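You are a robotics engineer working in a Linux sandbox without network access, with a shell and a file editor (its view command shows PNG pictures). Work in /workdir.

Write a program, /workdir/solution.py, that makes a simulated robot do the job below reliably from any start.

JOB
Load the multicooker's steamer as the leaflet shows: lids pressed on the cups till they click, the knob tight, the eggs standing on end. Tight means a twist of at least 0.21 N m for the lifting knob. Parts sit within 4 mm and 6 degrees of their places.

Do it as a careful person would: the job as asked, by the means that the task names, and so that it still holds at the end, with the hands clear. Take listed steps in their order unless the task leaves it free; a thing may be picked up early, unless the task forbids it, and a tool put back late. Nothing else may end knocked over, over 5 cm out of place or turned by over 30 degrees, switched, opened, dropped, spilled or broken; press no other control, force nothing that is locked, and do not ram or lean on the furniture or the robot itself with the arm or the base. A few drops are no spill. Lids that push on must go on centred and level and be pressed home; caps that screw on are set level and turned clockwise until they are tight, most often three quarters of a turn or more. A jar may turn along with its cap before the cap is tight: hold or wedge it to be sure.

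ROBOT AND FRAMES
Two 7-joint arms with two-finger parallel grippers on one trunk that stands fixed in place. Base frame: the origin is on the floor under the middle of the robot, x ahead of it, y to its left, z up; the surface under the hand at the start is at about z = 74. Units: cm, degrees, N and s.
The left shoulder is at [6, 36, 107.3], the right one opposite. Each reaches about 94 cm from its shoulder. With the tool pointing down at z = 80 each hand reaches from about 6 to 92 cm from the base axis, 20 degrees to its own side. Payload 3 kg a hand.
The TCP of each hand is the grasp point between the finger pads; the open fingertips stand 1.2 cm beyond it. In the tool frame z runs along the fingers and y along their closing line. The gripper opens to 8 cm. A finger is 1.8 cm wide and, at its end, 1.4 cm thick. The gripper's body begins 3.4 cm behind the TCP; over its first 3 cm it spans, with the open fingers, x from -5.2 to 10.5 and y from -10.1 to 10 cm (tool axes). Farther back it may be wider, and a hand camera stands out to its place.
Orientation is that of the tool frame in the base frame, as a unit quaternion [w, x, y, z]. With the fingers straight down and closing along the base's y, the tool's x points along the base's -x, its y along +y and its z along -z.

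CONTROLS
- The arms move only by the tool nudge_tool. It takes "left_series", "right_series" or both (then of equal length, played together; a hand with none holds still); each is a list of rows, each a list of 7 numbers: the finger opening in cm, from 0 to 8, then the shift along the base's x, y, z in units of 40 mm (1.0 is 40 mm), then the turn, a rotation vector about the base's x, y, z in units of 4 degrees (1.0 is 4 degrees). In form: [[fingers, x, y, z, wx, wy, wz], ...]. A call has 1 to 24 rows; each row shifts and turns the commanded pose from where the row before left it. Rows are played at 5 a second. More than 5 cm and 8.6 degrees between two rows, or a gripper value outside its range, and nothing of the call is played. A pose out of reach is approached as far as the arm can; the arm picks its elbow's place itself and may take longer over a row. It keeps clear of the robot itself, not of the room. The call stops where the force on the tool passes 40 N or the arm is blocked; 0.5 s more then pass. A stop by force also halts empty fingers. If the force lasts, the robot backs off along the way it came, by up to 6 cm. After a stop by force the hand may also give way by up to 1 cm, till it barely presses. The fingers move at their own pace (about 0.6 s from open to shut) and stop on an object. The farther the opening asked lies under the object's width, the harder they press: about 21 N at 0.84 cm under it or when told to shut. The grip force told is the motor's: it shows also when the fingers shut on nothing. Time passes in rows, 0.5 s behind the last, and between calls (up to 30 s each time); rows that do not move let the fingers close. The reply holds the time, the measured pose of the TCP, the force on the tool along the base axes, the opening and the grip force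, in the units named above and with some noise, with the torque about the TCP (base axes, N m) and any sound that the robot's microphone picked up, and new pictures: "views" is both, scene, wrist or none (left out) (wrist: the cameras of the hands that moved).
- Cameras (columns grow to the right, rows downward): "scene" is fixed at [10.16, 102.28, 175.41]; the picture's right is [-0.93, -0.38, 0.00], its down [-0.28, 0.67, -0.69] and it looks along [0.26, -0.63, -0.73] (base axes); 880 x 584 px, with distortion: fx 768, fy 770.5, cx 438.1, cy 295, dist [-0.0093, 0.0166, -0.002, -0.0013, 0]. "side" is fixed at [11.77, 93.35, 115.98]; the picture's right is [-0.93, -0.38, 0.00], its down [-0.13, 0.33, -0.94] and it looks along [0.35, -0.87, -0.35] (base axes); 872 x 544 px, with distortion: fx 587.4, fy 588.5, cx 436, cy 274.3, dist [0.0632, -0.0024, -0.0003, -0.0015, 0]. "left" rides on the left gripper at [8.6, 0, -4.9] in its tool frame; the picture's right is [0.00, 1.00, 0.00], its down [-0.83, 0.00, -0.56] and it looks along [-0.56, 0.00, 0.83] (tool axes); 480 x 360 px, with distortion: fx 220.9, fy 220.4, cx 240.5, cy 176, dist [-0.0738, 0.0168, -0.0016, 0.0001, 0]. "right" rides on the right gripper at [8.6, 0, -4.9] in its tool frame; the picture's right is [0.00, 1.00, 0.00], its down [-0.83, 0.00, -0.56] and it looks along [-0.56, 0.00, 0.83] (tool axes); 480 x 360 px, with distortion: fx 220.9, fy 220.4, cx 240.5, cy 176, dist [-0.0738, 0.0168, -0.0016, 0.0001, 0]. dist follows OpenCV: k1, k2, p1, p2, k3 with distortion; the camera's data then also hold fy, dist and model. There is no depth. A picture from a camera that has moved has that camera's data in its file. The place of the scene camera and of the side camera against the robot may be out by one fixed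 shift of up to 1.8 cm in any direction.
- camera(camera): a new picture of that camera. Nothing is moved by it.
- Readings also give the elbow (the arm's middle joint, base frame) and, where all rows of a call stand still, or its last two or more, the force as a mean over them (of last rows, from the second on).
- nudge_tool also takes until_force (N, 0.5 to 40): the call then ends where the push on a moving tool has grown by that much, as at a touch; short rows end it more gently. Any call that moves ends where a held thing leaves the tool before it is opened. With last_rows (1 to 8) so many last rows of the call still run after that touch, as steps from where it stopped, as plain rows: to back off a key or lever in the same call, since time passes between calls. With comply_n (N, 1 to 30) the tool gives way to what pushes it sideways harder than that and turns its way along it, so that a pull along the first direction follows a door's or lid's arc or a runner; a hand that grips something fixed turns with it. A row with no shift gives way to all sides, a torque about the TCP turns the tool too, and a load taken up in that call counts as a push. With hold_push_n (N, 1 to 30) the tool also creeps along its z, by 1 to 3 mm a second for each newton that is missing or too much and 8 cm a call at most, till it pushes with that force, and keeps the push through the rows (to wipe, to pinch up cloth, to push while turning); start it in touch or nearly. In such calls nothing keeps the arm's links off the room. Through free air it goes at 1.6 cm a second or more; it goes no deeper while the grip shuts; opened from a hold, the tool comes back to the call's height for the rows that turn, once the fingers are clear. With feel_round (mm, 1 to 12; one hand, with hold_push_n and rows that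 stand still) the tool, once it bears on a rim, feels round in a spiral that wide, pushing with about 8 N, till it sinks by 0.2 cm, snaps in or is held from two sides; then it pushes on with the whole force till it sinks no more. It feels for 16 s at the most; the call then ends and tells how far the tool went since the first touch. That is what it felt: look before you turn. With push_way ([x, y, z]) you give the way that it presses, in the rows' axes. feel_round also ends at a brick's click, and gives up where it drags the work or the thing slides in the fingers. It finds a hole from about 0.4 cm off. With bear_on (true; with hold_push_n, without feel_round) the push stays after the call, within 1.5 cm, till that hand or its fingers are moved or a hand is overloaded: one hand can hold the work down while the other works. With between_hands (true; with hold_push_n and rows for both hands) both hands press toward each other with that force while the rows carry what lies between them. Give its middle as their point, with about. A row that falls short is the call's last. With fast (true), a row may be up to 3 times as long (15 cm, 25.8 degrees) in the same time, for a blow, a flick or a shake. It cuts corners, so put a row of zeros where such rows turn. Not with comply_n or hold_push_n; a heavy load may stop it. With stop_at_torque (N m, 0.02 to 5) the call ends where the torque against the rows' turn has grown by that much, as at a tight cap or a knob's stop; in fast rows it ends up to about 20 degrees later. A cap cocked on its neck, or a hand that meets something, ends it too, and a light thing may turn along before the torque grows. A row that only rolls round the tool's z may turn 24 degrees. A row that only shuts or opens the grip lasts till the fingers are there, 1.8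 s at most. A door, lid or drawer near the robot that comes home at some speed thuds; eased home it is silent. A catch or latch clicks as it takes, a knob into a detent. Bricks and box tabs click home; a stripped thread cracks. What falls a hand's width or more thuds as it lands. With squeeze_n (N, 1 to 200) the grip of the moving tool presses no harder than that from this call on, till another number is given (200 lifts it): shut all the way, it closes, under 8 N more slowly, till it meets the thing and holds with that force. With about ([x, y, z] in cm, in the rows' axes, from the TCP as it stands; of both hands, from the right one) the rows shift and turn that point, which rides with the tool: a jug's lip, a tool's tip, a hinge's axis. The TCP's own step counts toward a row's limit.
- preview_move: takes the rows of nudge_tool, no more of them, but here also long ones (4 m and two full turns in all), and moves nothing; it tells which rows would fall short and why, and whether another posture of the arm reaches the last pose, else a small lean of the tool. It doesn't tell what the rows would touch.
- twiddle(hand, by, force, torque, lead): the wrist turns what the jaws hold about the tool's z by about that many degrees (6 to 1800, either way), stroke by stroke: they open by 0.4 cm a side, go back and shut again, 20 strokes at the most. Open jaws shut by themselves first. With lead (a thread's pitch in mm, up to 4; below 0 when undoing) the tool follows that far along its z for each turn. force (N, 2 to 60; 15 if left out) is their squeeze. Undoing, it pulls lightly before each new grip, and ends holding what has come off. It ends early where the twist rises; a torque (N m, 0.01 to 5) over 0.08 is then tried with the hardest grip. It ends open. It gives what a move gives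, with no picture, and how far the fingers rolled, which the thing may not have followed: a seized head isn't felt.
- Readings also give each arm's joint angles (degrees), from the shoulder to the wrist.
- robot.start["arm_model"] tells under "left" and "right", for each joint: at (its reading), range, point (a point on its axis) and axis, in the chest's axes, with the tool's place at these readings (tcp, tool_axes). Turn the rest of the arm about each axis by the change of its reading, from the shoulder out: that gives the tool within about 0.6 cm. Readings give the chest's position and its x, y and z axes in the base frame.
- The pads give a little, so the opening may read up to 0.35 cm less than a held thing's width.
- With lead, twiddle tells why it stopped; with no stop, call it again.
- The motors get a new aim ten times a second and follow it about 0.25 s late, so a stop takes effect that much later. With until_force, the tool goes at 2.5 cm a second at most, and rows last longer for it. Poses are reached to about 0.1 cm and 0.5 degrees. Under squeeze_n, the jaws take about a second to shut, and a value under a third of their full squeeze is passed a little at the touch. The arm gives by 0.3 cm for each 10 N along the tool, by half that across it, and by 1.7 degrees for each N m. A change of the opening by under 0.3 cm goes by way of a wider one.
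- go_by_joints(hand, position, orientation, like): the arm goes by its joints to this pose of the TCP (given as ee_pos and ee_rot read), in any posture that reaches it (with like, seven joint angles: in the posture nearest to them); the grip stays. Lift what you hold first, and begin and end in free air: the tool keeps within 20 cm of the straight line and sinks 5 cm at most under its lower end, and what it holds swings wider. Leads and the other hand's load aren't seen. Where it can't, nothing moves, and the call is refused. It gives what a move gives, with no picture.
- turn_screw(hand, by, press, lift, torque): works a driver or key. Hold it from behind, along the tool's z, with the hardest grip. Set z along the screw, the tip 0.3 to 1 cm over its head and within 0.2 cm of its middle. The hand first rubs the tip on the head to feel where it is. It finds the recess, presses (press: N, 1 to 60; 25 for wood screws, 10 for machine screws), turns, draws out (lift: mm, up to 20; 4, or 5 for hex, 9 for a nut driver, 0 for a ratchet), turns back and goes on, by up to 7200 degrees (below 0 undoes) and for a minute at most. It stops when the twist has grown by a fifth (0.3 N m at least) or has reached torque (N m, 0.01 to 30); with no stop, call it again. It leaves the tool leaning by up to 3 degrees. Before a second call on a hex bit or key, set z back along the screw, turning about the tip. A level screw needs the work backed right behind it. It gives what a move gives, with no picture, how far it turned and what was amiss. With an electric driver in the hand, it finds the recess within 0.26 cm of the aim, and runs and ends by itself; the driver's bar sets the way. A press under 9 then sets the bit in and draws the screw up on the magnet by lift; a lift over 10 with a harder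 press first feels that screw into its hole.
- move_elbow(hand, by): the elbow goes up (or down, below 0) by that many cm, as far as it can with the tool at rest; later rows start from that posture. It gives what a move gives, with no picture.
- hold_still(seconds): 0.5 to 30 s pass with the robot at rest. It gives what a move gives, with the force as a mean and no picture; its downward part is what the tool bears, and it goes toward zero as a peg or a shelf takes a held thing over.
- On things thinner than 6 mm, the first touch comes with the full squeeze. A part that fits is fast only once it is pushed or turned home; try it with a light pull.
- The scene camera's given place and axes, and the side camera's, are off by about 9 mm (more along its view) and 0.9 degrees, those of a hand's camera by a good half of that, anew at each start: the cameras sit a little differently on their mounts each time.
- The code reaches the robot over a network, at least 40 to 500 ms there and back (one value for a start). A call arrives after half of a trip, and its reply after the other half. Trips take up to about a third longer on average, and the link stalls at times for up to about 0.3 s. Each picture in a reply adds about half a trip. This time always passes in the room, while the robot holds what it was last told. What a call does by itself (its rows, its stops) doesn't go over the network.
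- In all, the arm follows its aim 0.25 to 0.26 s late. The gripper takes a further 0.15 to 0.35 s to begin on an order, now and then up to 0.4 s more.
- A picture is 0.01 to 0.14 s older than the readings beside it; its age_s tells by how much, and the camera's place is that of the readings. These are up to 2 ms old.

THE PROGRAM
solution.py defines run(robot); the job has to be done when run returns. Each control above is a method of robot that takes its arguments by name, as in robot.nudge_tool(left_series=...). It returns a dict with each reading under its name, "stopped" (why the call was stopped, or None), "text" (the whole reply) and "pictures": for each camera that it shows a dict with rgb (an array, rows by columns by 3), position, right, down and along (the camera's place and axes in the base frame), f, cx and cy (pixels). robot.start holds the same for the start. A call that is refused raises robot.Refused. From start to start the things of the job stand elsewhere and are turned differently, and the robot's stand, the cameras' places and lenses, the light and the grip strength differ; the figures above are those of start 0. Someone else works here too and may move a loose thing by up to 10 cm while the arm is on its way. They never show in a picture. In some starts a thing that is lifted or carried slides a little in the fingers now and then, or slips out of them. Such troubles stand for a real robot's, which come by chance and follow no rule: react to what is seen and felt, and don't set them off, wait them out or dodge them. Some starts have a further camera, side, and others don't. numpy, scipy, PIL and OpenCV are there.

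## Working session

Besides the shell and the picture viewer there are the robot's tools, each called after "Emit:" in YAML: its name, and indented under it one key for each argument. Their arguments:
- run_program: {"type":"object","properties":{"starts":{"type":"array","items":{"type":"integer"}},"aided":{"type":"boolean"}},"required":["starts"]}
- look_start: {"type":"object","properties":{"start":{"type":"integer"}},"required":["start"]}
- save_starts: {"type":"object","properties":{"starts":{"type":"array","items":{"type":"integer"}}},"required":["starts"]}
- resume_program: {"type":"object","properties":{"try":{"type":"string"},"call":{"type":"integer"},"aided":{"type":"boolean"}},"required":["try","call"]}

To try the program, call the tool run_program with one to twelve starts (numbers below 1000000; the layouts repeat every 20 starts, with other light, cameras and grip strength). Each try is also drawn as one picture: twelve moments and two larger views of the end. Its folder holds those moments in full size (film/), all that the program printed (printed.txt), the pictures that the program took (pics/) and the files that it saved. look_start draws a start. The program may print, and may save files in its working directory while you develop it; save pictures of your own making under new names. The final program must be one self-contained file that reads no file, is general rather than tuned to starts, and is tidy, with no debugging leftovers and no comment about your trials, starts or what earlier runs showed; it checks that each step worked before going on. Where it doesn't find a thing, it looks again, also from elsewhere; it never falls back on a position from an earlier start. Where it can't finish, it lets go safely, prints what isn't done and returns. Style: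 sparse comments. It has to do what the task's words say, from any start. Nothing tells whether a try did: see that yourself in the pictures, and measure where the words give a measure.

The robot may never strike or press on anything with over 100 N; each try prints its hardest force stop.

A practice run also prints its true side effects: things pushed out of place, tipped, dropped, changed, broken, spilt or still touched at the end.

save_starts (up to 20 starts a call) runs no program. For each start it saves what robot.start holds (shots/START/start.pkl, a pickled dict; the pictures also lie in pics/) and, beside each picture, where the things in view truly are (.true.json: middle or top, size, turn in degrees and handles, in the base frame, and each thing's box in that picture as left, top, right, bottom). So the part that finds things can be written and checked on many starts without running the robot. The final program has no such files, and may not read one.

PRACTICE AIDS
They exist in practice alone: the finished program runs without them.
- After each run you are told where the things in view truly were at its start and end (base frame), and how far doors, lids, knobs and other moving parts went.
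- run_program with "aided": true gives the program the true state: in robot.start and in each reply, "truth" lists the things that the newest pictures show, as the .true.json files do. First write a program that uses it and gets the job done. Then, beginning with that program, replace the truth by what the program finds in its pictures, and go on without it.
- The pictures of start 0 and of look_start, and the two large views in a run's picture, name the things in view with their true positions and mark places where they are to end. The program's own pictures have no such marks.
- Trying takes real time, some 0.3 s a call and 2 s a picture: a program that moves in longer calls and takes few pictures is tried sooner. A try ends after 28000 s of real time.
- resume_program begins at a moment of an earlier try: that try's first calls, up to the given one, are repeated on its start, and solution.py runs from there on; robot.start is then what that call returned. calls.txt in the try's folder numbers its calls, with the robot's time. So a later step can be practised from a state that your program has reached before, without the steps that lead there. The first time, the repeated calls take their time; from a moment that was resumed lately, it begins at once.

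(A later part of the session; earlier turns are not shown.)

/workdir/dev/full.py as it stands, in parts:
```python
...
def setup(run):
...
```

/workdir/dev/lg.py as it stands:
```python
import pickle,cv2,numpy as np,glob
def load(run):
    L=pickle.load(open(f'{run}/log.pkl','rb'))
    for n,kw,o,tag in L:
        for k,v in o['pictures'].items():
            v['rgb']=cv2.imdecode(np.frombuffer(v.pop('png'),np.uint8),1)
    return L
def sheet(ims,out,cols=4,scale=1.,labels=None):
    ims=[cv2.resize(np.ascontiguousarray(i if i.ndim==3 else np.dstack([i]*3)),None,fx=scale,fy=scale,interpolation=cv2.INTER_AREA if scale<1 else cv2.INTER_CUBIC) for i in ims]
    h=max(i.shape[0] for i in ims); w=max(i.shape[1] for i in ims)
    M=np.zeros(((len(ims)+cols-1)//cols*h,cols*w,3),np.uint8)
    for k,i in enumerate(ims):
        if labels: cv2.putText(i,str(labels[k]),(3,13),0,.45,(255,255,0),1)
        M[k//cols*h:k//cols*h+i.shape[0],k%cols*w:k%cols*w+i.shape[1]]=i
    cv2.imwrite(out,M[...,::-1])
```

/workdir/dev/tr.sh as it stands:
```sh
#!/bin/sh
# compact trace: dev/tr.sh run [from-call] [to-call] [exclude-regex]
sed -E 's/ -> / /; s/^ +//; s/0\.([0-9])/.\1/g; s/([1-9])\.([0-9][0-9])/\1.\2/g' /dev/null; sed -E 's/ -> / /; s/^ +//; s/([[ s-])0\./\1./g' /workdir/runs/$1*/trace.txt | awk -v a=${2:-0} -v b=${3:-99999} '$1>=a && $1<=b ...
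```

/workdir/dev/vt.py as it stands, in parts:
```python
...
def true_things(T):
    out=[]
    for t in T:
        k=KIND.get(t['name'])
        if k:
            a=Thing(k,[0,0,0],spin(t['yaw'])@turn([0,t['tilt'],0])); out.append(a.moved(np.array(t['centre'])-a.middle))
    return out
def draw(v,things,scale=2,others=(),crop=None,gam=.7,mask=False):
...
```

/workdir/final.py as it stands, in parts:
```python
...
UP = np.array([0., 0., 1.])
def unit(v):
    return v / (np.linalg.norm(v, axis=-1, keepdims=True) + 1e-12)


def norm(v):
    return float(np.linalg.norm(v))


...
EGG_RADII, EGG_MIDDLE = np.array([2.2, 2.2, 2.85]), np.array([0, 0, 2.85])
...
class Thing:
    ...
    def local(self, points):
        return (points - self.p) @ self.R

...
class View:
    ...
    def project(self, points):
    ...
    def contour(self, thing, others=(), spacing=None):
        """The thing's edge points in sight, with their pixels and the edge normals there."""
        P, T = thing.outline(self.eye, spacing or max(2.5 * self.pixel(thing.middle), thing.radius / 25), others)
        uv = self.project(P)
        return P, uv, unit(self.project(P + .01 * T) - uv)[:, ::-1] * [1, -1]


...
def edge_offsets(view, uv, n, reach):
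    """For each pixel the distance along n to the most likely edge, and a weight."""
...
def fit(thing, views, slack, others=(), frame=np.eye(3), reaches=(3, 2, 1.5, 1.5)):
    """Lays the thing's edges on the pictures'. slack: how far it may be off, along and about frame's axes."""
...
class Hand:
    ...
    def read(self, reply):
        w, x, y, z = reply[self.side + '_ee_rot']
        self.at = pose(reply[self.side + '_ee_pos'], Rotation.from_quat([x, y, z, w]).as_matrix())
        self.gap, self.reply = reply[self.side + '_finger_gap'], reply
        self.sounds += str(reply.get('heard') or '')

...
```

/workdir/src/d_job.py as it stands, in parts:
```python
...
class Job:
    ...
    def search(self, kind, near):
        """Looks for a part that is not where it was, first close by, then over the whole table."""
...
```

```bash
cd /workdir && dev/tr.sh 019_start0 0 9999 'follow_base True|locate' | head -220
```

```text
27 calibrate None base[49.82 4.07 74.06] y138.8 ERR[.02 .07 .06] T0 y-.2 [-.47  .19  .13  .27  .23 -.47] [-.6  -.36  .67 -.23 -.63 -.19]
27 install cup 86s
30 route Plan(0.9 left cup grasp<36 52 78 y20 p0> release<55 4 78 y-21 p0>)
32 spot cup[35.53 52.22 74.06] s.70 ERR[.03 .02 .06] T0
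35 pick RAISED Mishap('the cup is not between the fingers')
38 route Plan(0.9 left cup grasp<36 52 78 y20 p0> release<55 4 78 y-21 p0>)
40 spot cup[28.84 57.24 74.06] s.75 ERR[.04 -.06 .06] T0
40 pick False gap 7.42
41 route Plan(1.3 left cup grasp<37 30 78 y-20 p8> release<55 4 78 y-31 p8>)
43 spot cup[37.17 30.23 74.06] s.72 ERR[-.03 .03 .06] T0
47 pick cup[-.51 .01 3.72] t172.1 gap 5.26
50 check_grip cup[-.49 .04 3.72] t172.0 ERR[-.01 .03 -.00] T0
53 seat True off[-.05 -.01 .02]  M0.02
56 examine 1v cup[55.39 4.46 74.47] t0.6 s.63 off[-.04 .00 .01] ERR[.07 .05 .07] T0
56 install cup 165s
59 route Plan(1.7 right cup grasp<30 19 78 y80 p0> release<50 -2 78 y59 p0>)
62 spot cup[29.73 19.39 74.06] s.73 ERR[.03 -.01 .06] T0
66 pick cup[-.07 .01 3.80] t179.8 gap 5.30
69 check_grip cup[-.08 .02 3.81] t179.6 ERR[.01 -.01 -.02] T0
72 seat True off[-.03 .04 -.04]  M0.00
75 examine 1v cup[50.19 -1.52 74.46] t0.3 s.53 off[-.02 .00 .00] ERR[-.02 -.02 .06] T0
75 install cup 210s
78 route Plan(2.8 left cup grasp<29 57 78 y40 p8> release<49 10 78 y-51 p8>)
80 spot cup[28.82 57.30 74.06] s.74 ERR[.02 -.00 .06] T0
84 pick cup[-.45 -.01 3.77] t172.0 gap 5.29
87 check_grip cup[-.45 .00 3.78] t172.0 ERR[.01 .05 .07] T0
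91 seat True off[-.01 .02 -.01]  M-.03
94 examine 1v cup[49.56 9.67 74.47] t0.2 s.56 off[-.01 .02 .01] ERR[.05 .07 .07] T0
94 install cup 252s
95 route Plan(5.3 left cup grasp<32 41 78 y10 p15> release<44 4 78 y-132 p15>)
97 spot cup[32.20 40.80 74.06] s.76 ERR[-.00 -.00 .06] T0
101 pick cup[-.97 -.02 3.57] t164.9 gap 5.29
104 check_grip cup[-.95 .00 3.57] t164.9 ERR[.02 -.05 .10] T0
107 seat True off[.03 .01 -.01]  M0.00
110 examine 1v cup[44.26 3.64 74.50] t0.3 s.56 off[.05 .01 .05] ERR[.07 -.05 .10] T0
110 install lid 289s
111 route Plan(2.6 left lid grasp<30 4 76 y-60 p0> release<55 4 80 y-21 p0>)
113 spot lid[29.56 4.46 74.06] s.75 ERR[.06 -.04 .11] T0
117 pick lid[-.07 -.01 2.27] t179.7 gap 1.68
119 check_grip lid[-.10 .01 2.22] t179.7 ERR[.14 -.01 .07] T1
122 press_lid True off[.01 -.04 -.07] snap M0.01
125 examine 1v lid[55.38 4.45 78.14] t0.5 s.74 off[-.05 .06 -.02] ERR[.07 .05 .09] T0
125 install lid 321s
126 route Plan(2.9 left lid grasp<27 -13 76 y-80 p0> release<50 -2 80 y-61 p0>)
129 spot lid[26.59 -12.62 74.06] s.75 ERR[.09 -.12 .11] T0
133 pick lid[-.04 .01 2.15] t179.7 gap 1.63
135 check_grip lid[-.04 .03 2.11] t179.6 ERR[.02 -.11 .07] T0
138 press_lid True off[.01 -.03 -.06] snap M0.02
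141 examine 1v lid[50.15 -1.49 78.12] t0.1 s.77 off[-.03 .03 -.04] ERR[.05 .01 .07] T0
141 install lid 354s
144 route Plan(3.0 right lid grasp<37 -20 76 y10 p0> release<49 10 80 y69 p0>)
146 spot lid[37.38 -20.46 74.06] s.77
150 pick lid[.01 .01 2.21] t179.6 gap 1.68
153 check_grip lid[.01 .03 2.19] t179.6
156 press_lid True off[.07 .07 -.05] snap M0.03
159 examine 1v lid[49.45 9.62 78.09] t0.7 s.75 off[.06 -.04 -.07]
159 install lid 394s
162 route Plan(4.4 left lid grasp<29 -23 76 y-80 p0> release<44 4 80 y-31 p0>)
165 spot lid[28.96 -22.60 74.06] s.76 ERR[.06 -.10 .11] T0
169 pick lid[-.04 -.01 2.15] t179.7 gap 1.64
171 check_grip lid[-.05 .01 2.11] t179.7 ERR[.12 -.04 .02] T1
173 press_lid True off[.06 -.00 -.04] snap M-.01
176 examine 1v lid[44.25 3.76 78.14] t0.1 s.76 off[-.00 .08 -.02] ERR[.05 -.04 .09] T0
176 install sleeve 434s
177 route Plan(2.0 left sleeve grasp<54 47 80 y0 p0> release<50 4 83 y-41 p0>)
179 spot sleeve[54.51 47.02 74.06] s.65 ERR[.01 .02 .06] T0
183 pick sleeve[-.02 -.01 6.26] t179.9 gap 2.39
186 check_grip sleeve[-.07 .01 6.28] t179.9 ERR[.09 -.07 .02] T0
190 slide_on True off[.07 -.01 .02] snap M0.01
193 examine 1v sleeve[49.93 4.01 75.63] t0.9 s.61 off[.11 -.02 -.03] ERR[.10 -.05 .03] T0
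193 install rack 472s
194 route Plan(1.5 left rack grasp<53 34 76 y-16 p0> release<50 4 84 y-26 p0>)
196 spot rack[52.57 33.61 74.06] y28.8 s.87 ERR[.07 .01 .06] T0 y-.2
200 pick rack[-.04 -.01 1.96] t179.7 y-45.0 gap 2.71
202 check_grip rack[-.04 .01 1.96] t179.7 y-45.0 ERR[.07 -.01 .06] T0 y0.2
205 slide_on True off[.06 -.00 .00] snap M-.03
208 follow_base False s.55 ERR[-.01 -.03 .06] T0 y0.1
208 examine 1v rack[49.80 4.07 82.44] t0.1 y139.1 s.72 off[.01 -.00 -.02] ERR[.00 -.03 .04] T0 y0.1
208 install knob 502s
210 route Plan(4.0 right knob grasp<36 -37 78 y10 p0> release<50 4 88 y49 p0>)
212 spot knob[35.68 -37.38 74.06] s.56
216 pick knob[.08 -.01 3.74] t179.7 gap 3.13
219 check_grip knob[.10 -.02 3.67] t179.8
227 twiddle [(None, 1000.0), (None, 940.0), ('the twist at the wrist rose to the torque asked for', 249.0)]
233 twiddle [('the twist at the wrist rose to the torque asked for', 2.0)]
239 twiddle [('the twist at the wrist rose to the torque asked for', 2.0)]
242 screw_on True off[-.03 -.12 .13] snap M-.07
245 examine 1v knob[49.75 3.98 84.48] t1.0 s.57 off[-.01 -.07 .02]
245 install egg 756s
246 route Plan(3.6 right egg grasp<52 -19 78 y40 p0> release<56 6 85 y49 p0>) cpu4
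248 spot egg[52.47 -18.71 74.73] s.77 ERR[.07 .09 .08] T0
253 pick egg[-.06 .01 3.36] t179.5 gap 4.35
255 check_grip egg[-.04 .02 3.40] t179.5 ERR[.12 .13 .06] T0
259 seat True off[.13 .10 -.04] snap M0.00
262 examine 1v egg[55.74 6.14 81.41] t0.6 s.75 off[.06 .03 .01] ERR[.01 .14 .06] T0
267 examine 3v egg[55.96 6.10 81.52] t5.6 s.76 off[.04 -.03 .09] ERR[-.01 .07 .15] T0
268 route Plan(4.3 right egg grasp<56 6 85 y5 p2> release<56 6 85 y39 p8>) cpu5
275 spot egg[55.82 6.15 81.51] t2.6 s.75 ERR[.01 .08 .16] T0
278 pick RAISED Mishap('the egg is not between the fingers')
280 install egg 843s
281 route Plan(3.9 right egg grasp<46 -19 78 y80 p0> release<51 10 85 y109 p0>) cpu3
283 spot egg[45.61 -18.58 74.73] s.79 ERR[.01 .12 .08] T0
289 pick egg[-.04 .01 3.34] t179.9 gap 4.32
290 search egg, [ 45.65 -18.56  91.7 ]
294 examine 2v egg[50.96 10.16 81.41] off[.00 .00 .00]
294 examine 2v egg[54.45 -.02 81.79] t0.5 s.08 off[-.02 -.01 .38]
294 examine 2v egg[45.04 8.13 81.81] t0.8 s-.03 off[-.03 .00 .40]
294 examine 2v egg[48.68 -2.02 81.43] t1.3 s.07 off[-.01 .01 .02]
294 examine 2v egg[43.81 2.02 81.80] t1.7 s.13 off[-.04 -.00 .39]
295 route Plan(3.9 right egg grasp<45 -19 78 y80 p0> release<51 10 85 y109 p0>) cpu3
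297 spot egg[45.47 -18.57 74.73] s.79 ERR[-.03 .13 .08] T9
302 pick egg[-.00 -.00 3.42] t179.7 gap 4.38
304 check_grip egg[-.20 -.02 3.46] t179.7 ERR[-.06 .26 .01] T9
309 seat True off[-.16 .17 -.07] snap M-.01
312 examine 1v egg[50.84 10.19 81.44] t0.8 s.76 off[-.16 .01 .03] ERR[-.10 .07 .09] T9
316 examine 3v egg[51.23 10.47 81.55] t9.9 s.77 off[-.10 -.02 .10] ERR[-.03 .04 .16] T9
317 route Plan(10.1 right egg grasp<51 10 85 y92 p2> release<51 10 85 y99 p8>)
326 spot egg[51.31 10.52 81.57] t11.7 s.74 ERR[-.02 .03 .16] T9
331 pick egg[-.42 .03 3.40] t172.0 gap 4.32
333 check_grip egg[-.42 .03 3.44] t172.1 ERR[.01 .04 .11] T6
336 seat True off[.00 .08 .07] snap M-.02
339 examine 1v egg[50.97 10.17 81.60] t0.2 s.75 off[-.00 .01 .19] ERR[-.04 -.03 .25] T6
343 examine 3v egg[51.01 10.15 81.47] t2.2 s.79 off[-.02 .08 .06] ERR[-.06 .04 .12] T6
343 install egg 994s
344 route Plan(4.9 right egg grasp<45 -32 78 y40 p-8> release<54 0 85 y109 p-8>)
346 spot egg[45.53 -32.22 74.73] s.84 ERR[.13 .08 .08] T0
351 pick egg[.48 .02 3.39] t171.8 gap 4.30
353 check_grip egg[.49 .02 3.36] t171.8 ERR[-.03 .12 .08] T0
357 seat True off[-.13 .16 .02] snap M0.03
360 examine 1v egg[54.40 .04 81.44] t0.5 s.77 off[-.09 .08 .03] ERR[-.01 .12 .09] T0
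365 examine 3v egg[54.52 .16 81.49] t4.1 s.77 off[-.07 .05 .08] ERR[.02 .08 .14] T0
365 install egg 1047s
366 route Plan(4.7 right egg grasp<46 -26 78 y0 p0> release<45 8 85 y169 p0>)
369 spot egg[45.67 -25.46 74.73] s.83 ERR[.17 .04 .08] T0
374 pick egg[-.01 -.02 3.33] t179.7 gap 4.30
377 check_grip egg[-.01 -.01 3.32] t179.7 ERR[-.20 -.02 .05] T0
381 seat True off[-.20 .07 -.02] snap M0.01
384 examine 1v egg[45.06 8.12 81.54] t0.8 s.80 off[-.03 .04 .13] ERR[.00 .01 .19] T0
390 examine 3v egg[45.10 8.26 81.51] t2.5 s.75 off[-.03 .06 .10] ERR[.01 .03 .16] T0
390 install egg 1111s
391 route Plan(4.2 right egg grasp<52 -32 78 y50 p-8> release<49 -2 85 y49 p-8>)
393 spot egg[52.28 -32.23 74.73] s.72 ERR[.08 .17 .08] T0
398 pick egg[.46 -.01 3.34] t171.8 gap 4.33
400 check_grip egg[.47 .00 3.38] t171.8 ERR[.20 .15 .05] T0
404 seat True off[.08 .22 -.05] snap M-.01
407 examine 1v egg[48.63 -1.97 81.43] t0.4 s.74 off[-.00 .10 .02] ERR[.02 .12 .08] T0
411 examine 3v egg[48.73 -1.88 81.48] t3.9 s.78 off[-.04 .07 .07] ERR[-.02 .09 .13] T0
411 install egg 1158s
412 route Plan(11.3 right egg grasp<52 -26 78 y20 p0> release<44 2 85 y19 p0>)
414 spot egg[52.43 -25.49 74.73] s.70 ERR[.13 .11 .08] T0
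419 pick egg[.03 .01 3.34] t179.7 gap 4.36
421 check_grip egg[.03 .01 3.29] t179.7 ERR[.16 .07 .14] T0
425 seat True off[.11 .10 -.01] snap M0.02
428 examine 1v egg[44.01 2.08 81.43] t0.4 s.79 off[.04 .10 .02] ERR[.09 .09 .08] T1
433 examine 3v egg[44.10 2.08 81.54] t3.6 s.74 off[-.03 .07 .13] ERR[.02 .06 .18] T1
433 finish 
```

```bash
cd /workdir && for r in 019_start1/ 019_start12; do echo == $r; n=$(grep -m1 -n 'install egg' runs/$r/trace.txt | sed -E 's/.*:([0-9]+) .*/\1/'); dev/tr.sh ${r%/}/ $n 9999 'follow_base True|locate|examine [12]v' | head -130; done 2>&1 | cut -c1-150
```

```text
== 019_start1/
sed: can't read /workdir/runs/019_start1/*/trace.txt: No such file or directory
== 019_start12
sed: can't read /workdir/runs/019_start12/*/trace.txt: No such file or directory
```

```bash
cd /workdir && cat > dev/tr.sh <<'E'
#!/bin/sh
# compact trace: dev/tr.sh run [from-call|word] [to-call] [exclude-regex]
f=/workdir/runs/$1/trace.txt; [ -f $f ] || f=$(ls /workdir/runs/$1*/trace.txt | head -1)
a=${2:-0}; case $a in [a-z]*) a=$(grep -m1 "install $a" $f | awk '{print $1}');; esac
sed -E 's/ -> / /; s/^ +//; s/([[ s-])0\./\1./g; s/ snap M.*//' $f | awk -v a=$a -v b=${3:-99999} '$1>=a && $1<=b' | grep -vE "${4:-follow_base True}" | cut -c1-150
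E
for r in 019_start1 019_start12; do echo == $r; dev/tr.sh $r egg 9999 'follow_base True|locate|examine [12]v' | head -110; done
```

```text
== 019_start1
253 install egg 742s
254 route Plan(3.9 right egg grasp<50 -21 78 y30 p0> release<57 12 85 y65 p0>) cpu5
256 spot egg[49.57 -21.06 74.70] s.84 ERR[.07 .04 .05] T0
261 pick egg[.09 .01 3.42] t179.6 gap 4.34
264 check_grip egg[.06 .02 3.45] t179.7 ERR[.03 .13 .02] T0
269 seat True off[.03 .17 -.01]
277 examine 3v egg[56.91 12.59 81.50] t4.3 s.78 off[-.03 .04 .11] ERR[.01 .00 .14] T0
277 install egg 795s
278 route Plan(4.4 right egg grasp<56 -22 78 y70 p0> release<51 15 85 y125 p0>) cpu4
281 spot egg[56.22 -22.37 74.70] s.80 ERR[.02 .13 .05] T0
287 pick egg[.03 .00 3.44] t180.0 gap 4.28
290 check_grip egg[.03 .01 3.46] t180.0 ERR[-.07 .16 -.03] T1
294 seat True off[-.17 .09 -.03]
302 examine 3v egg[50.99 15.16 81.48] t1.7 s.78 off[-.11 .01 .09] ERR[-.09 .07 .13] T0
302 install egg 851s
305 route Plan(4.2 left egg grasp<58 -16 78 y-60 p0> release<57 6 85 y-55 p0>) cpu4
308 spot egg[57.57 -15.94 74.70] s.81 ERR[.07 -.14 .05] T0
313 pick egg[-.06 .01 3.43] t179.9 gap 4.32
315 check_grip egg[-.08 .01 3.45] t179.9 ERR[.08 -.19 -.02] T0
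318 seat True off[.07 -.12 -.05]
325 examine 3v egg[57.56 6.21 81.49] t4.5 s.75 off[-.03 .02 .10] ERR[.05 -.02 .13] T0
326 route Plan(4.7 left egg grasp<57 6 85 y-50 p4> release<57 6 85 y-54 p8>) cpu4
332 spot egg[57.61 6.21 81.48] t4.9 s.75 ERR[.07 -.03 .12] T0
337 pick egg[-.49 -.01 3.24] t171.9 gap 4.28
339 check_grip egg[-.50 -.01 3.28] t171.9 ERR[.05 -.00 .05] T6
342 seat True off[.03 -.02 .07]
349 examine 3v egg[57.45 6.32 81.50] t1.8 s.74 off[.05 -.03 .12] ERR[.03 -.06 .15] T6
349 install egg 965s
352 route Plan(4.7 right egg grasp<51 -14 78 y40 p-8> release<46 11 85 y6 p-8>) cpu3
354 spot egg[50.90 -14.34 74.70] s.80 ERR[.10 .16 .05] T0
359 pick egg[.42 .02 3.41] t171.7 gap 4.36
362 check_grip egg[.44 .02 3.42] t171.7 ERR[.18 .00 .02] T0
369 seat True off[.25 -.36 .48]
377 examine 3v egg[46.32 11.68 81.51] t8.9 s.79 off[.03 -.11 .09] ERR[.07 .01 .12] T10
380 route Plan(9.4 left egg grasp<46 11 85 y16 p-7> release<46 11 85 y5 p0>)
387 spot egg[46.20 11.57 81.54] t6.3 s.80 ERR[.07 -.01 .17] T10
393 pick egg[-.00 .00 3.43] t179.8 gap 4.31
395 check_grip egg[-.01 .01 3.53] t179.8 ERR[-.04 .02 .08] T3
398 seat True off[.05 -.07 .08]
405 examine 3v egg[46.11 11.33 81.49] t0.9 s.82 off[.07 -.05 .11] ERR[.01 -.03 .14] T3
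405 install egg 1096s
406 route Plan(3.9 left egg grasp<59 -9 78 y-30 p0> release<52 3 85 y-115 p0>)
409 spot egg[59.01 -9.20 74.70] s.82 ERR[.11 -.00 .05] T0
414 pick egg[.07 -.01 3.35] t179.7 gap 4.31
417 check_grip egg[.04 -.00 3.37] t179.7 ERR[-.07 -.14 .06] T0
422 seat True off[-.01 -.17 -.02]
432 examine 3v egg[52.30 2.48 81.50] t3.6 s.78 off[.05 -.02 .11] ERR[.02 -.04 .14] T0
432 install egg 1157s
435 route Plan(11.3 right egg grasp<52 -8 78 y60 p0> release<47 5 85 y35 p0>)
437 spot egg[52.24 -7.67 74.70] s.77 ERR[.04 .13 .05] T0
443 pick egg[.07 .01 3.42] t179.9 gap 4.32
445 check_grip egg[.04 .01 3.41] t179.8 ERR[.10 .12 .07] T0
449 seat True off[.12 .06 -.00]
456 examine 3v egg[46.83 5.36 81.49] t4.2 s.82 off[.03 -.01 .10] ERR[-.04 .04 .13] T0
456 finish 
== 019_start12
251 install egg 699s
252 route Plan(9.0 left egg grasp<74 -3 78 y50 p0> release<82 17 85 y-10 p0>)
254 spot egg[73.90 -2.63 74.60] s.70 ERR[.10 -.03 -.05] T0
260 pick egg[-.00 -.00 3.31] t179.8 gap 4.34
263 check_grip egg[.01 -.01 3.28] t179.8 ERR[.16 -.05 -.04] T1
267 seat True off[.11 -.00 .05]
274 examine 3v egg[82.52 16.85 81.32] t3.7 s.72 off[.02 .06 .04] ERR[-.01 .01 -.03] T1
274 install egg 748s
275 route Plan(7.5 left egg grasp<73 -9 78 y-50 p-15> release<78 21 85 y-70 p-15>)
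277 spot egg[73.37 -9.42 74.60] s.79 ERR[.07 -.02 -.05] T0
282 pick egg[.96 -.00 3.27] t164.9 gap 4.31
285 check_grip egg[.96 .00 3.30] t164.9 ERR[.05 -.19 -.13] T1
289 seat True off[.04 -.19 -.02]
298 examine 3v egg[77.80 20.40 81.39] t5.2 s.74 off[-.04 -.02 .10] ERR[.04 -.10 .03] T1
299 route Plan(5.3 left egg grasp<78 21 85 y-61 p-13> release<78 21 85 y-70 p-8>)
305 spot egg[77.80 20.35 81.40] t6.3 s.74 ERR[.04 -.09 .04] T1
310 pick egg[.53 -.01 3.45] t171.8 gap 4.33
312 check_grip egg[.56 -.00 3.54] t171.7 ERR[-.03 .00 -.03] T8
315 seat True off[-.01 -.03 -.00]
324 examine 3v egg[77.78 20.61 81.35] t2.7 s.73 off[.02 -.12 .07] ERR[.07 -.05 -.01] T7
324 install egg 855s
326 route Plan(16.6 right egg grasp<73 -16 78 y30 p0> release<73 -10 78 y20 p0>) cpu25
329 spot egg[72.83 -16.16 74.60] s.85 ERR[.03 .04 -.05] T0
333 pick egg[-.02 -.01 3.43] t179.8 gap 4.33
333 set_down right, egg[73.38 -9.56 74.60] s.73
335 check_grip egg[-.05 -.02 3.39] t179.8 ERR[.04 .05 -.05] T0
340 seat True off[-.05 .16 .01]  M0.03
345 route Plan(10.7 left egg grasp<73 -10 78 y-20 p-8> release<81 11 85 y-60 p-8>)
348 spot egg[73.41 -9.43 74.60] s.78 ERR[.11 -.03 -.05] T0
353 pick egg[.49 .01 3.32] t172.2 gap 4.30
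355 check_grip egg[.50 .02 3.32] t172.1 ERR[.06 -.15 -.01] T0
360 seat True off[.07 -.10 .04]
368 examine 3v egg[81.46 10.26 81.34] t6.3 s.72 off[.00 -.05 .05] ERR[-.01 -.08 -.03] T0
369 route Plan(15.8 left egg grasp<81 11 85 y-47 p-14> release<81 11 85 y-60 p-8>) cpu28
376 spot egg[81.53 10.25 81.37] t7.3 s.69 ERR[.00 -.07 .00] T0
383 pick egg[.48 .00 3.37] t172.0 gap 4.33
385 check_grip egg[.49 .00 3.42] t172.0 ERR[.04 -.05 -.06] T8
389 seat True off[.02 -.08 .08]
397 examine 3v egg[81.45 10.49 81.37] t3.0 s.70 off[.03 -.13 .09] ERR[.02 -.06 .01] T8
397 install egg 1072s
400 route Plan(8.9 right egg grasp<65 -30 77 y20 p-22> release<72 19 85 y10 p-22>)
402 spot egg[65.47 -30.21 73.93] s.64 ERR[.07 -.01 -.02] T0
406 pick egg[1.30 .00 3.19] t158.0 gap 4.34
409 check_grip egg[1.19 -.01 3.40] t158.0 ERR[.28 .06 -.12] T4
413 seat True off[.21 .07 -.02]  M-.01
420 examine 3v egg[72.12 18.60 81.40] t7.0 s.79 off[-.04 .02 .11] ERR[-.03 -.01 .03] T4
423 route Plan(4.7 left egg grasp<72 19 85 y3 p-15> release<72 19 85 y-10 p-8>)
432 spot egg[72.08 18.42 81.43] t7.4 s.69 ERR[-.04 -.01 .06] T4
437 pick egg[.45 .01 3.32] t171.7 gap 4.33
439 check_grip egg[.46 .01 3.36] t171.6 ERR[-.04 .03 -.01] T5
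443 seat True off[-.00 -.02 .05]
451 examine 3v egg[71.83 18.45 81.36] t1.6 s.71 off[.05 -.04 .08] ERR[.06 .02 .01] T5
451 install egg 1193s
453 route Plan(6.5 right egg grasp<80 -10 78 y50 p-15> release<75 8 85 y50 p-15>)
456 spot egg[80.14 -9.79 74.60] s.66 ERR[.04 .11 -.05] T0
460 pick egg[.97 .01 3.36] t164.6 gap 4.32
463 search egg, [79.94 -8.85 89.02]
468 route Plan(7.8 right egg grasp<81 -3 78 y50 p-22> release<75 8 85 y40 p-22>)
470 spot egg[80.65 -2.96 74.60] s.61 ERR[.15 .14 -.05] T0
475 pick egg[1.26 .01 3.11] t158.1 gap 4.34
477 check_grip egg[1.27 .00 3.10] t158.1 ERR[.08 .02 -.01] T0
480 seat True off[.05 .01 -.01] crash M0.01
487 examine 3v egg[75.64 8.70 81.35] t5.4 s.77 off[.03 .01 .06] ERR[-.02 -.02 -.02] T1
490 route Plan(5.9 left egg grasp<75 8 85 y-125 p5> release<75 8 85 y-120 p-0>)
498 spot egg[75.84 8.45 81.34] t6.6 s.74 ERR[.01 -.04 -.03] T1
498 pick False gap 6.51
499 route Plan(9.0 left egg grasp<75 8 85 y-132 p4> release<75 8 85 y-120 p-0>)
508 spot egg[75.85 8.42 81.34] t6.9 s.74 ERR[.01 -.05 -.03] T1
513 pick egg[.05 .01 3.41] t179.5 gap 4.33
515 check_grip egg[.03 .01 3.39] t179.5 ERR[-.03 .01 .04] T5
518 seat True off[.05 -.03 .11]
528 examine 3v egg[75.52 8.31 81.31] t2.2 s.77 off[.08 -.05 .04] ERR[.03 -.08 -.04] T5
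528 install egg 1368s
528 route RAISED Mishap('no way was found to move the egg')
528 route RAISED Mishap('no way was found to move the egg')
528 route RAISED Mishap('no way was found to move the egg')
528 review 
533 route RAISED Mishap('no way was found to move the egg')
533 route RAISED Mishap('no way was found to move the egg')
533 route RAISED Mishap('no way was found to move the egg')
533 review 
537 route RAISED Mishap('no way was found to move the egg')
537 route RAISED Mishap('no way was found to move the egg')
537 route RAISED Mishap('no way was found to move the egg')
537 review 
541 route RAISED Mishap('no way was found to move the egg')
541 route RAISED Mishap('no way was found to move the egg')
541 route RAISED Mishap('no way was found to move the egg')
541 review 
545 route RAISED Mishap('no way was found to move the egg')
545 route RAISED Mishap('no way was found to move the egg')
545 install RAISED Mishap('the egg could not be put in its place')
545 finish 
```

```bash
cd /workdir && cat dev/vt.py | sed -n '/^KIND=/,$p'; cat dev/t18.py | head -40; python3 - <<'E'
exec(open('dev/full.py').read())
L,job,view=setup('runs/019_start0')
print([t for t in L[267][2]['truth'] if 'egg' in t['name']][:2])
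E
```

```text
KIND={'steamer base':'base','pudding cup':'cup','spacer sleeve':'sleeve','egg rack':'rack','brown egg':'egg','cup lid':'lid'}
def true_things(T):
    out=[]
    for t in T:
        k=KIND.get(t['name'])
        if k:
            a=Thing(k,[0,0,0],spin(t['yaw'])@turn([0,t['tilt'],0])); out.append(a.moved(np.array(t['centre'])-a.middle))
    return out
def draw(v,things,scale=2,others=(),crop=None,gam=.7,mask=False):
    im=(255*(v.rgb/255)**gam)
    if mask: im=im*(.6+.4*v.clear[...,None])+(1-v.clear[...,None])*[60,0,0]
    im=cv2.resize(im.clip(0,255).astype(np.uint8),None,fx=scale,fy=scale,interpolation=cv2.INTER_CUBIC)
    for t in things:
        P,uv,n=v.contour(t,[o for o in others if o is not t])
        for u in uv:
            if abs(u).max()<2000: cv2.circle(im,tuple(int(round(a*16)) for a in (u+.5)*scale-.5),8,(0,255,0),-1,cv2.LINE_8,4)
    if crop is not None:
        c=(v.project(np.array(crop[0],float))*scale).astype(int); w=crop[1]
        im=np.pad(im,((w,w),(w,w),(0,0))); c=np.clip(c,0,[480*scale,360*scale]); im=im[c[1]:c[1]+2*w,c[0]:c[0]+2*w]
    return im
RUNS=sorted(glob.glob('runs/01[34]_*'))
exec(open('dev/full.py').read())
L,job,view=setup('runs/017_start2')
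P=[k for k in range(29,len(L)) if L[k][2]['pictures'] and len(L[k][2]['pictures'])==1]
T=true_things(L[468][2]['truth']); eggs=[t for t in T if t.kind=='egg']; rack=[t for t in T if t.kind=='rack']
knob=Thing('knob',[49.5,6.0,84.4])
for e in eggs:
    res=[];V=[]
    for k in P:
        if k<345: continue
        TT=true_things(L[k][2]['truth'])
        if not any(t.kind=='egg' and norm(t.middle-e.middle)<.3 for t in TT): continue
        v=view(k); oth=[t for t in TT if norm(t.middle-e.middle)>.3]+[knob]
        up=Thing('egg',e.middle-UP*2.85)
        Pp,uv,n=v.contour(up,oth)
        if len(Pp)<20 or sample(v.clear,uv).sum()<25 or norm(v.eye-e.middle)>25: continue
        f=fit(up,[v],[.05,.05,.03,10,10,0],oth,reaches=(3,2,1.5,1.5))
        res.append('%d:%s'%(k,np.degrees(f.R[:2,2]).round(0))); V.append(v)
    oth=[t for t in T if t is not e]+[knob]
    f=fit(up,V,[.05,.05,.03,10,10,0],oth)
    print('true %.0f'%e.tilt,'all',np.degrees(f.R[:2,2]).round(1),*res)
# ring tuning: residual of each ring's radius and height
for kind in ('lid','cup','sleeve','rack'):
    for i,ring in enumerate(RINGS[kind][:4]):
        A=[];b=[]
        for k in P:
            TT=true_things(L[k][2]['truth']); v=view(k)
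            for t in TT:
                if t.kind!=kind or t.tilt>.5 or norm(t.middle-v.eye)>26: continue
                Pp,uv,n=v.contour(t,[o for o in TT if o is not t])
                if not len(Pp): continue
                q=t.local(Pp); rad=q[:,:2]-ring[:2]
                m=(abs(np.linalg.norm(rad,axis=1)-ring[3])<.003)&(abs(q[:,2]-ring[2])<.003)
                if m.sum()<5: continue
                off,w=edge_offsets(v,uv[m],n[m],2.5)
                out=np.c_[unit(rad[m]),np.zeros(m.sum())]@t.R.T
                J=np.c_[((v.project(Pp[m]+.01*out)-uv[m])*n[m]).sum(1),((v.project(Pp[m]+.01*UP)-uv[m])*n[m]).sum(1)]/.01
                A.append(np.c_[J,w]);b.append(off)
        A=np.vstack(A);b=np.concatenate(b);w=A[:,2]
        x=least_squares(lambda x:w*(A[:,:2]@x-b),[0,0],loss='cauchy',f_scale=.5).x
        print(kind,ring,'dr,dz',x.round(3),'n',len(b),'w',w.mean().round(2),'res',np.median(abs(A[:,:2]@x-b)[w>.3]).round(2))
[{'name': 'egg rack', 'centre': [49.8, 4.0, 83.4], 'size': [18.0, 18.0, 2.0], 'yaw': -101.0, 'tilt': 0, 'foot_top_z': [82.4, 84.4]}, {'name': 'brown egg', 'centre': [45.6, -18.7, 77.5], 'size': [4.4, 4.4, 5.7], 'yaw': -91.0, 'tilt': 0, 'foot_top_z': [74.7, 80.4]}]
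```

```bash
cd /workdir && cat > dev/eggs.py <<'E'
exec(open('dev/full.py').read())
import pickle
def egg_sets(runs):
    out=[]
    for run in runs:
        L,job,view=setup(run)
        t=open(run+'/trace.txt').read()
        base=re.search(r'calibrate -> None base\[([^\]]*)\]',t); table=float(base.group(1).split()[2])
        for m in re.finditer(r'(\d+) examine -> 3v egg\[([^\]]*)\].*T(\d+)',t):
            k=int(m.group(1)); p=np.array(m.group(2).split(),float)
            ks=[j for j in range(k,0,-1) if L[j][2]['pictures']][:3][::-1]
            T=true_things(L[k][2]['truth'])
            e=min((a for a in T if a.kind=='egg'),key=lambda a:norm(a.p-p))
            raw=min((a for a in L[k][2]['truth'] if 'brown' in a['name']),key=lambda a:norm(a['centre']-p-[0,0,2.85]))
            b=[a for a in T if a.kind=='rack'][0]
            oth=[a for a in T if a is not e]+[Thing('knob',b.p+UP*2)]
            out.append(dict(run=run,k=k,views=[view(j) for j in ks],egg=e,others=oth,tilt=raw['tilt'],yaw=raw['yaw'],table=table))
    return out
E
python3 - <<'E'
exec(open('dev/eggs.py').read())
S=egg_sets(['runs/019_start0','runs/019_start1','runs/019_start10','runs/019_start12'])
print(len(S),[s['tilt'] for s in S])
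ims=[]
for s in [S[0],S[4],S[8],S[20]]:
    e=Thing('egg',s['egg'].middle-UP*(2.85-s['table']+74))
    row=[draw(v,[e],4,s['others'],crop=(e.middle,230),gam=.8) for v in s['views']]
    ims.append(np.hstack(row))
cv2.imwrite('view/e1.png',np.vstack(ims)[:1380,:,::-1])
E
```

```text
26 [0, 9, 6, 0, 0, 0, 1, 0, 0, 0, 6, 10, 3, 0, 0, 0, 1, 1, 1, 7, 0, 8, 4, 5, 1, 5]
```

View /workdir/view/e1.png

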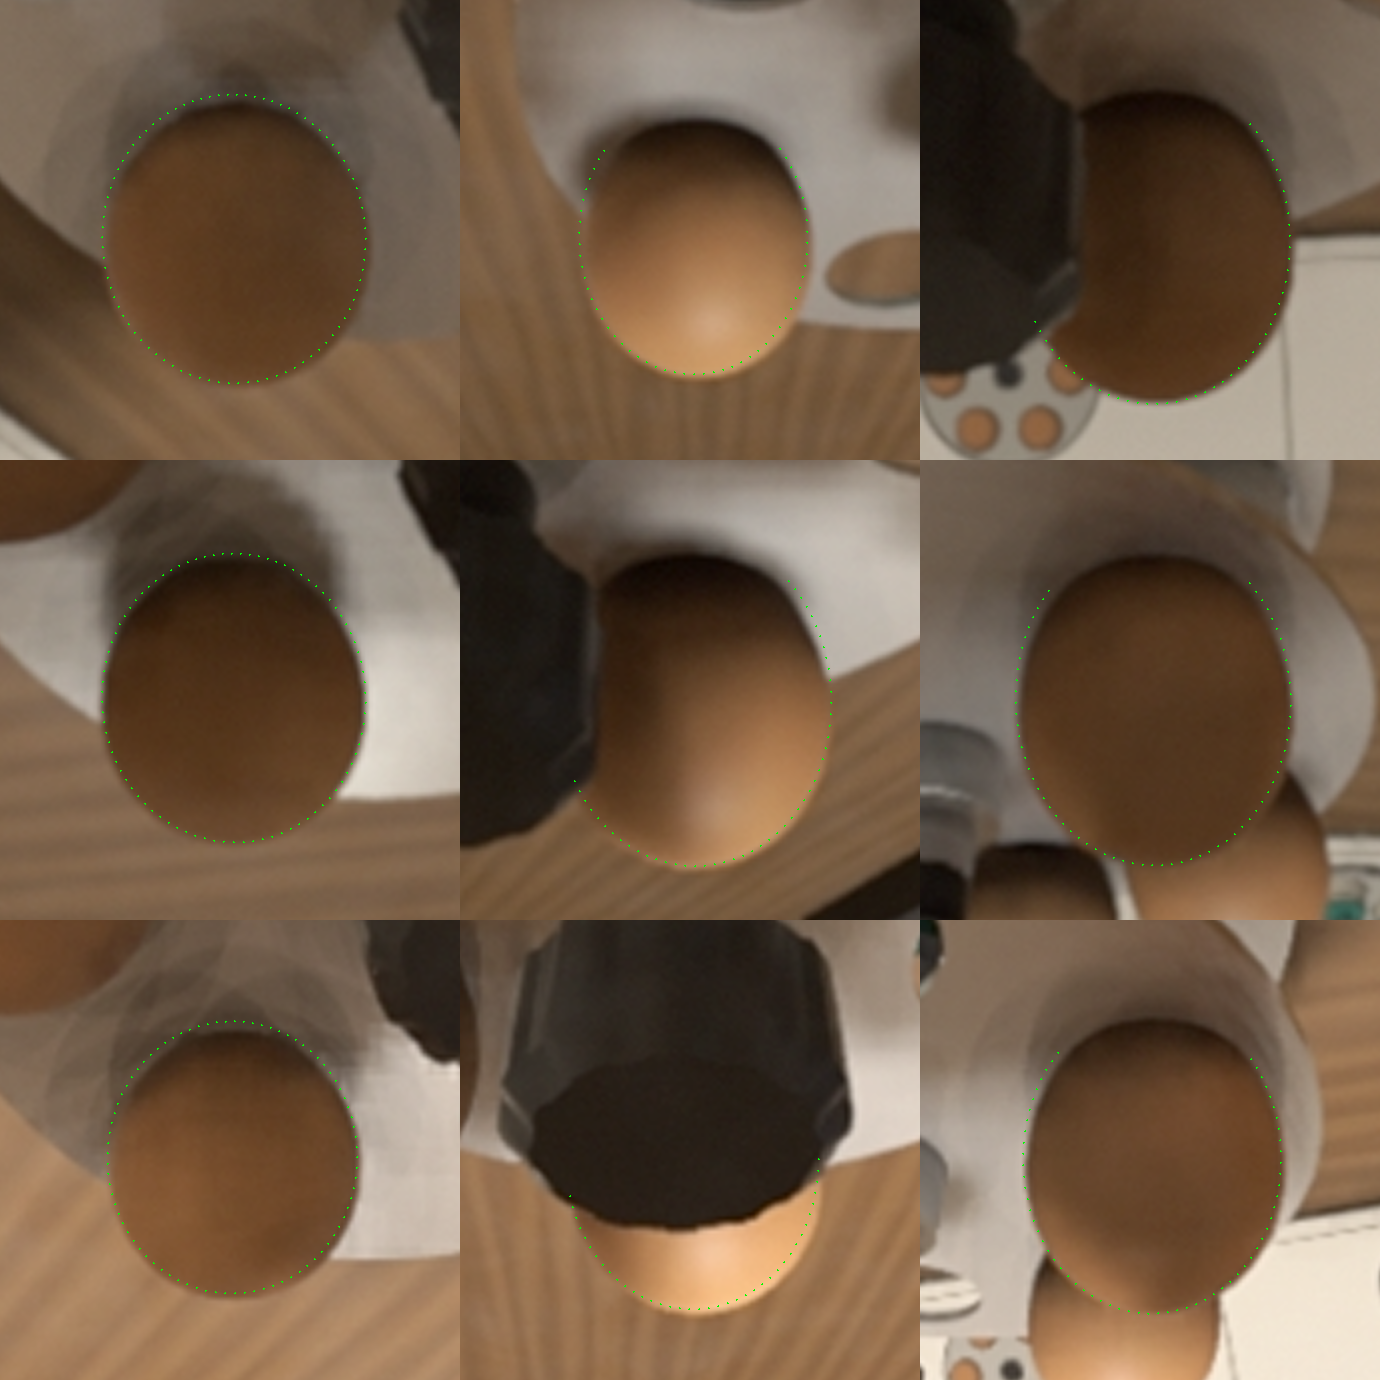

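```bash
cd /workdir && cat > dev/t21.py <<'E'
exec(open('dev/eggs.py').read())
S=egg_sets(['runs/019_start0','runs/019_start1','runs/019_start10','runs/019_start12'])
S0=[s for s in S if s['tilt']<=1]
knots=np.linspace(-.6,1,9)
rows=[];b=[];W=[];meta=[]
for i,s in enumerate(S0):
    e=Thing('egg',s['egg'].middle-UP*(2.85-s['table']+74))
    e=fit(e,s['views'],[.2,.2,0,0,0,0],s['others'],reaches=(4,3,2))
    for j,v in enumerate(s['views']):
        P,uv,n=v.contour(e,s['others'])
        off,w=edge_offsets(v,uv,n,3)
        q=(e.local(P)-EGG_MIDDLE); nor=unit(q/EGG_RADII**2); lat=q[:,2]/2.85
        pull=lambda d:((v.project(P+.01*d)-uv)*n).sum(1)/.01
        pn=pull(nor)
        A=np.zeros((len(P),len(knots)+2*len(S0)))
        for k in range(len(knots)): A[:,k]=pn*np.interp(lat,knots,np.eye(len(knots))[k])
        A[:,len(knots)+2*i]=pull(np.array([1.,0,0]));A[:,len(knots)+2*i+1]=pull(np.array([0,1.,0]))
        rows.append(A);b.append(off);W.append(w);meta.append(np.c_[lat,off/pn,w,np.full(len(P),j),np.full(len(P),i)])
A=np.vstack(rows);b=np.concatenate(b);W=np.concatenate(W);M=np.vstack(meta)
x=least_squares(lambda x:np.r_[W*(A@x-b),.5*x],np.zeros(A.shape[1]),loss='cauchy',f_scale=.4).x
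print(knots);print(x[:9].round(3)); r=A@x-b; print('res',np.median(abs(r[W>.4])))
for j in (0,1,2):
    m=(M[:,3]==j)&(M[:,2]>.4)
    print(j,[round(float(np.median(M[m&(abs(M[:,0]-k)<.1),1])),3) if (m&(abs(M[:,0]-k)<.1)).sum()>3 else None for k in knots])
E
python3 dev/t21.py
```

```text
[-0.6 -0.4 -0.2  0.   0.2  0.4  0.6  0.8  1. ]
[-0.1  -0.09 -0.06 -0.02  0.02  0.06  0.08  0.05 -0.  ]
res 0.22864140872032282
0 [-0.023, -0.028, -0.014, 0.01, 0.021, 0.042, 0.032, -0.001, -0.031]
1 [-0.082, -0.08, -0.039, -0.029, 0.007, 0.024, 0.057, 0.027, -0.006]
2 [-0.101, -0.078, -0.051, -0.019, 0.01, 0.048, 0.066, 0.031, 0.002]
```

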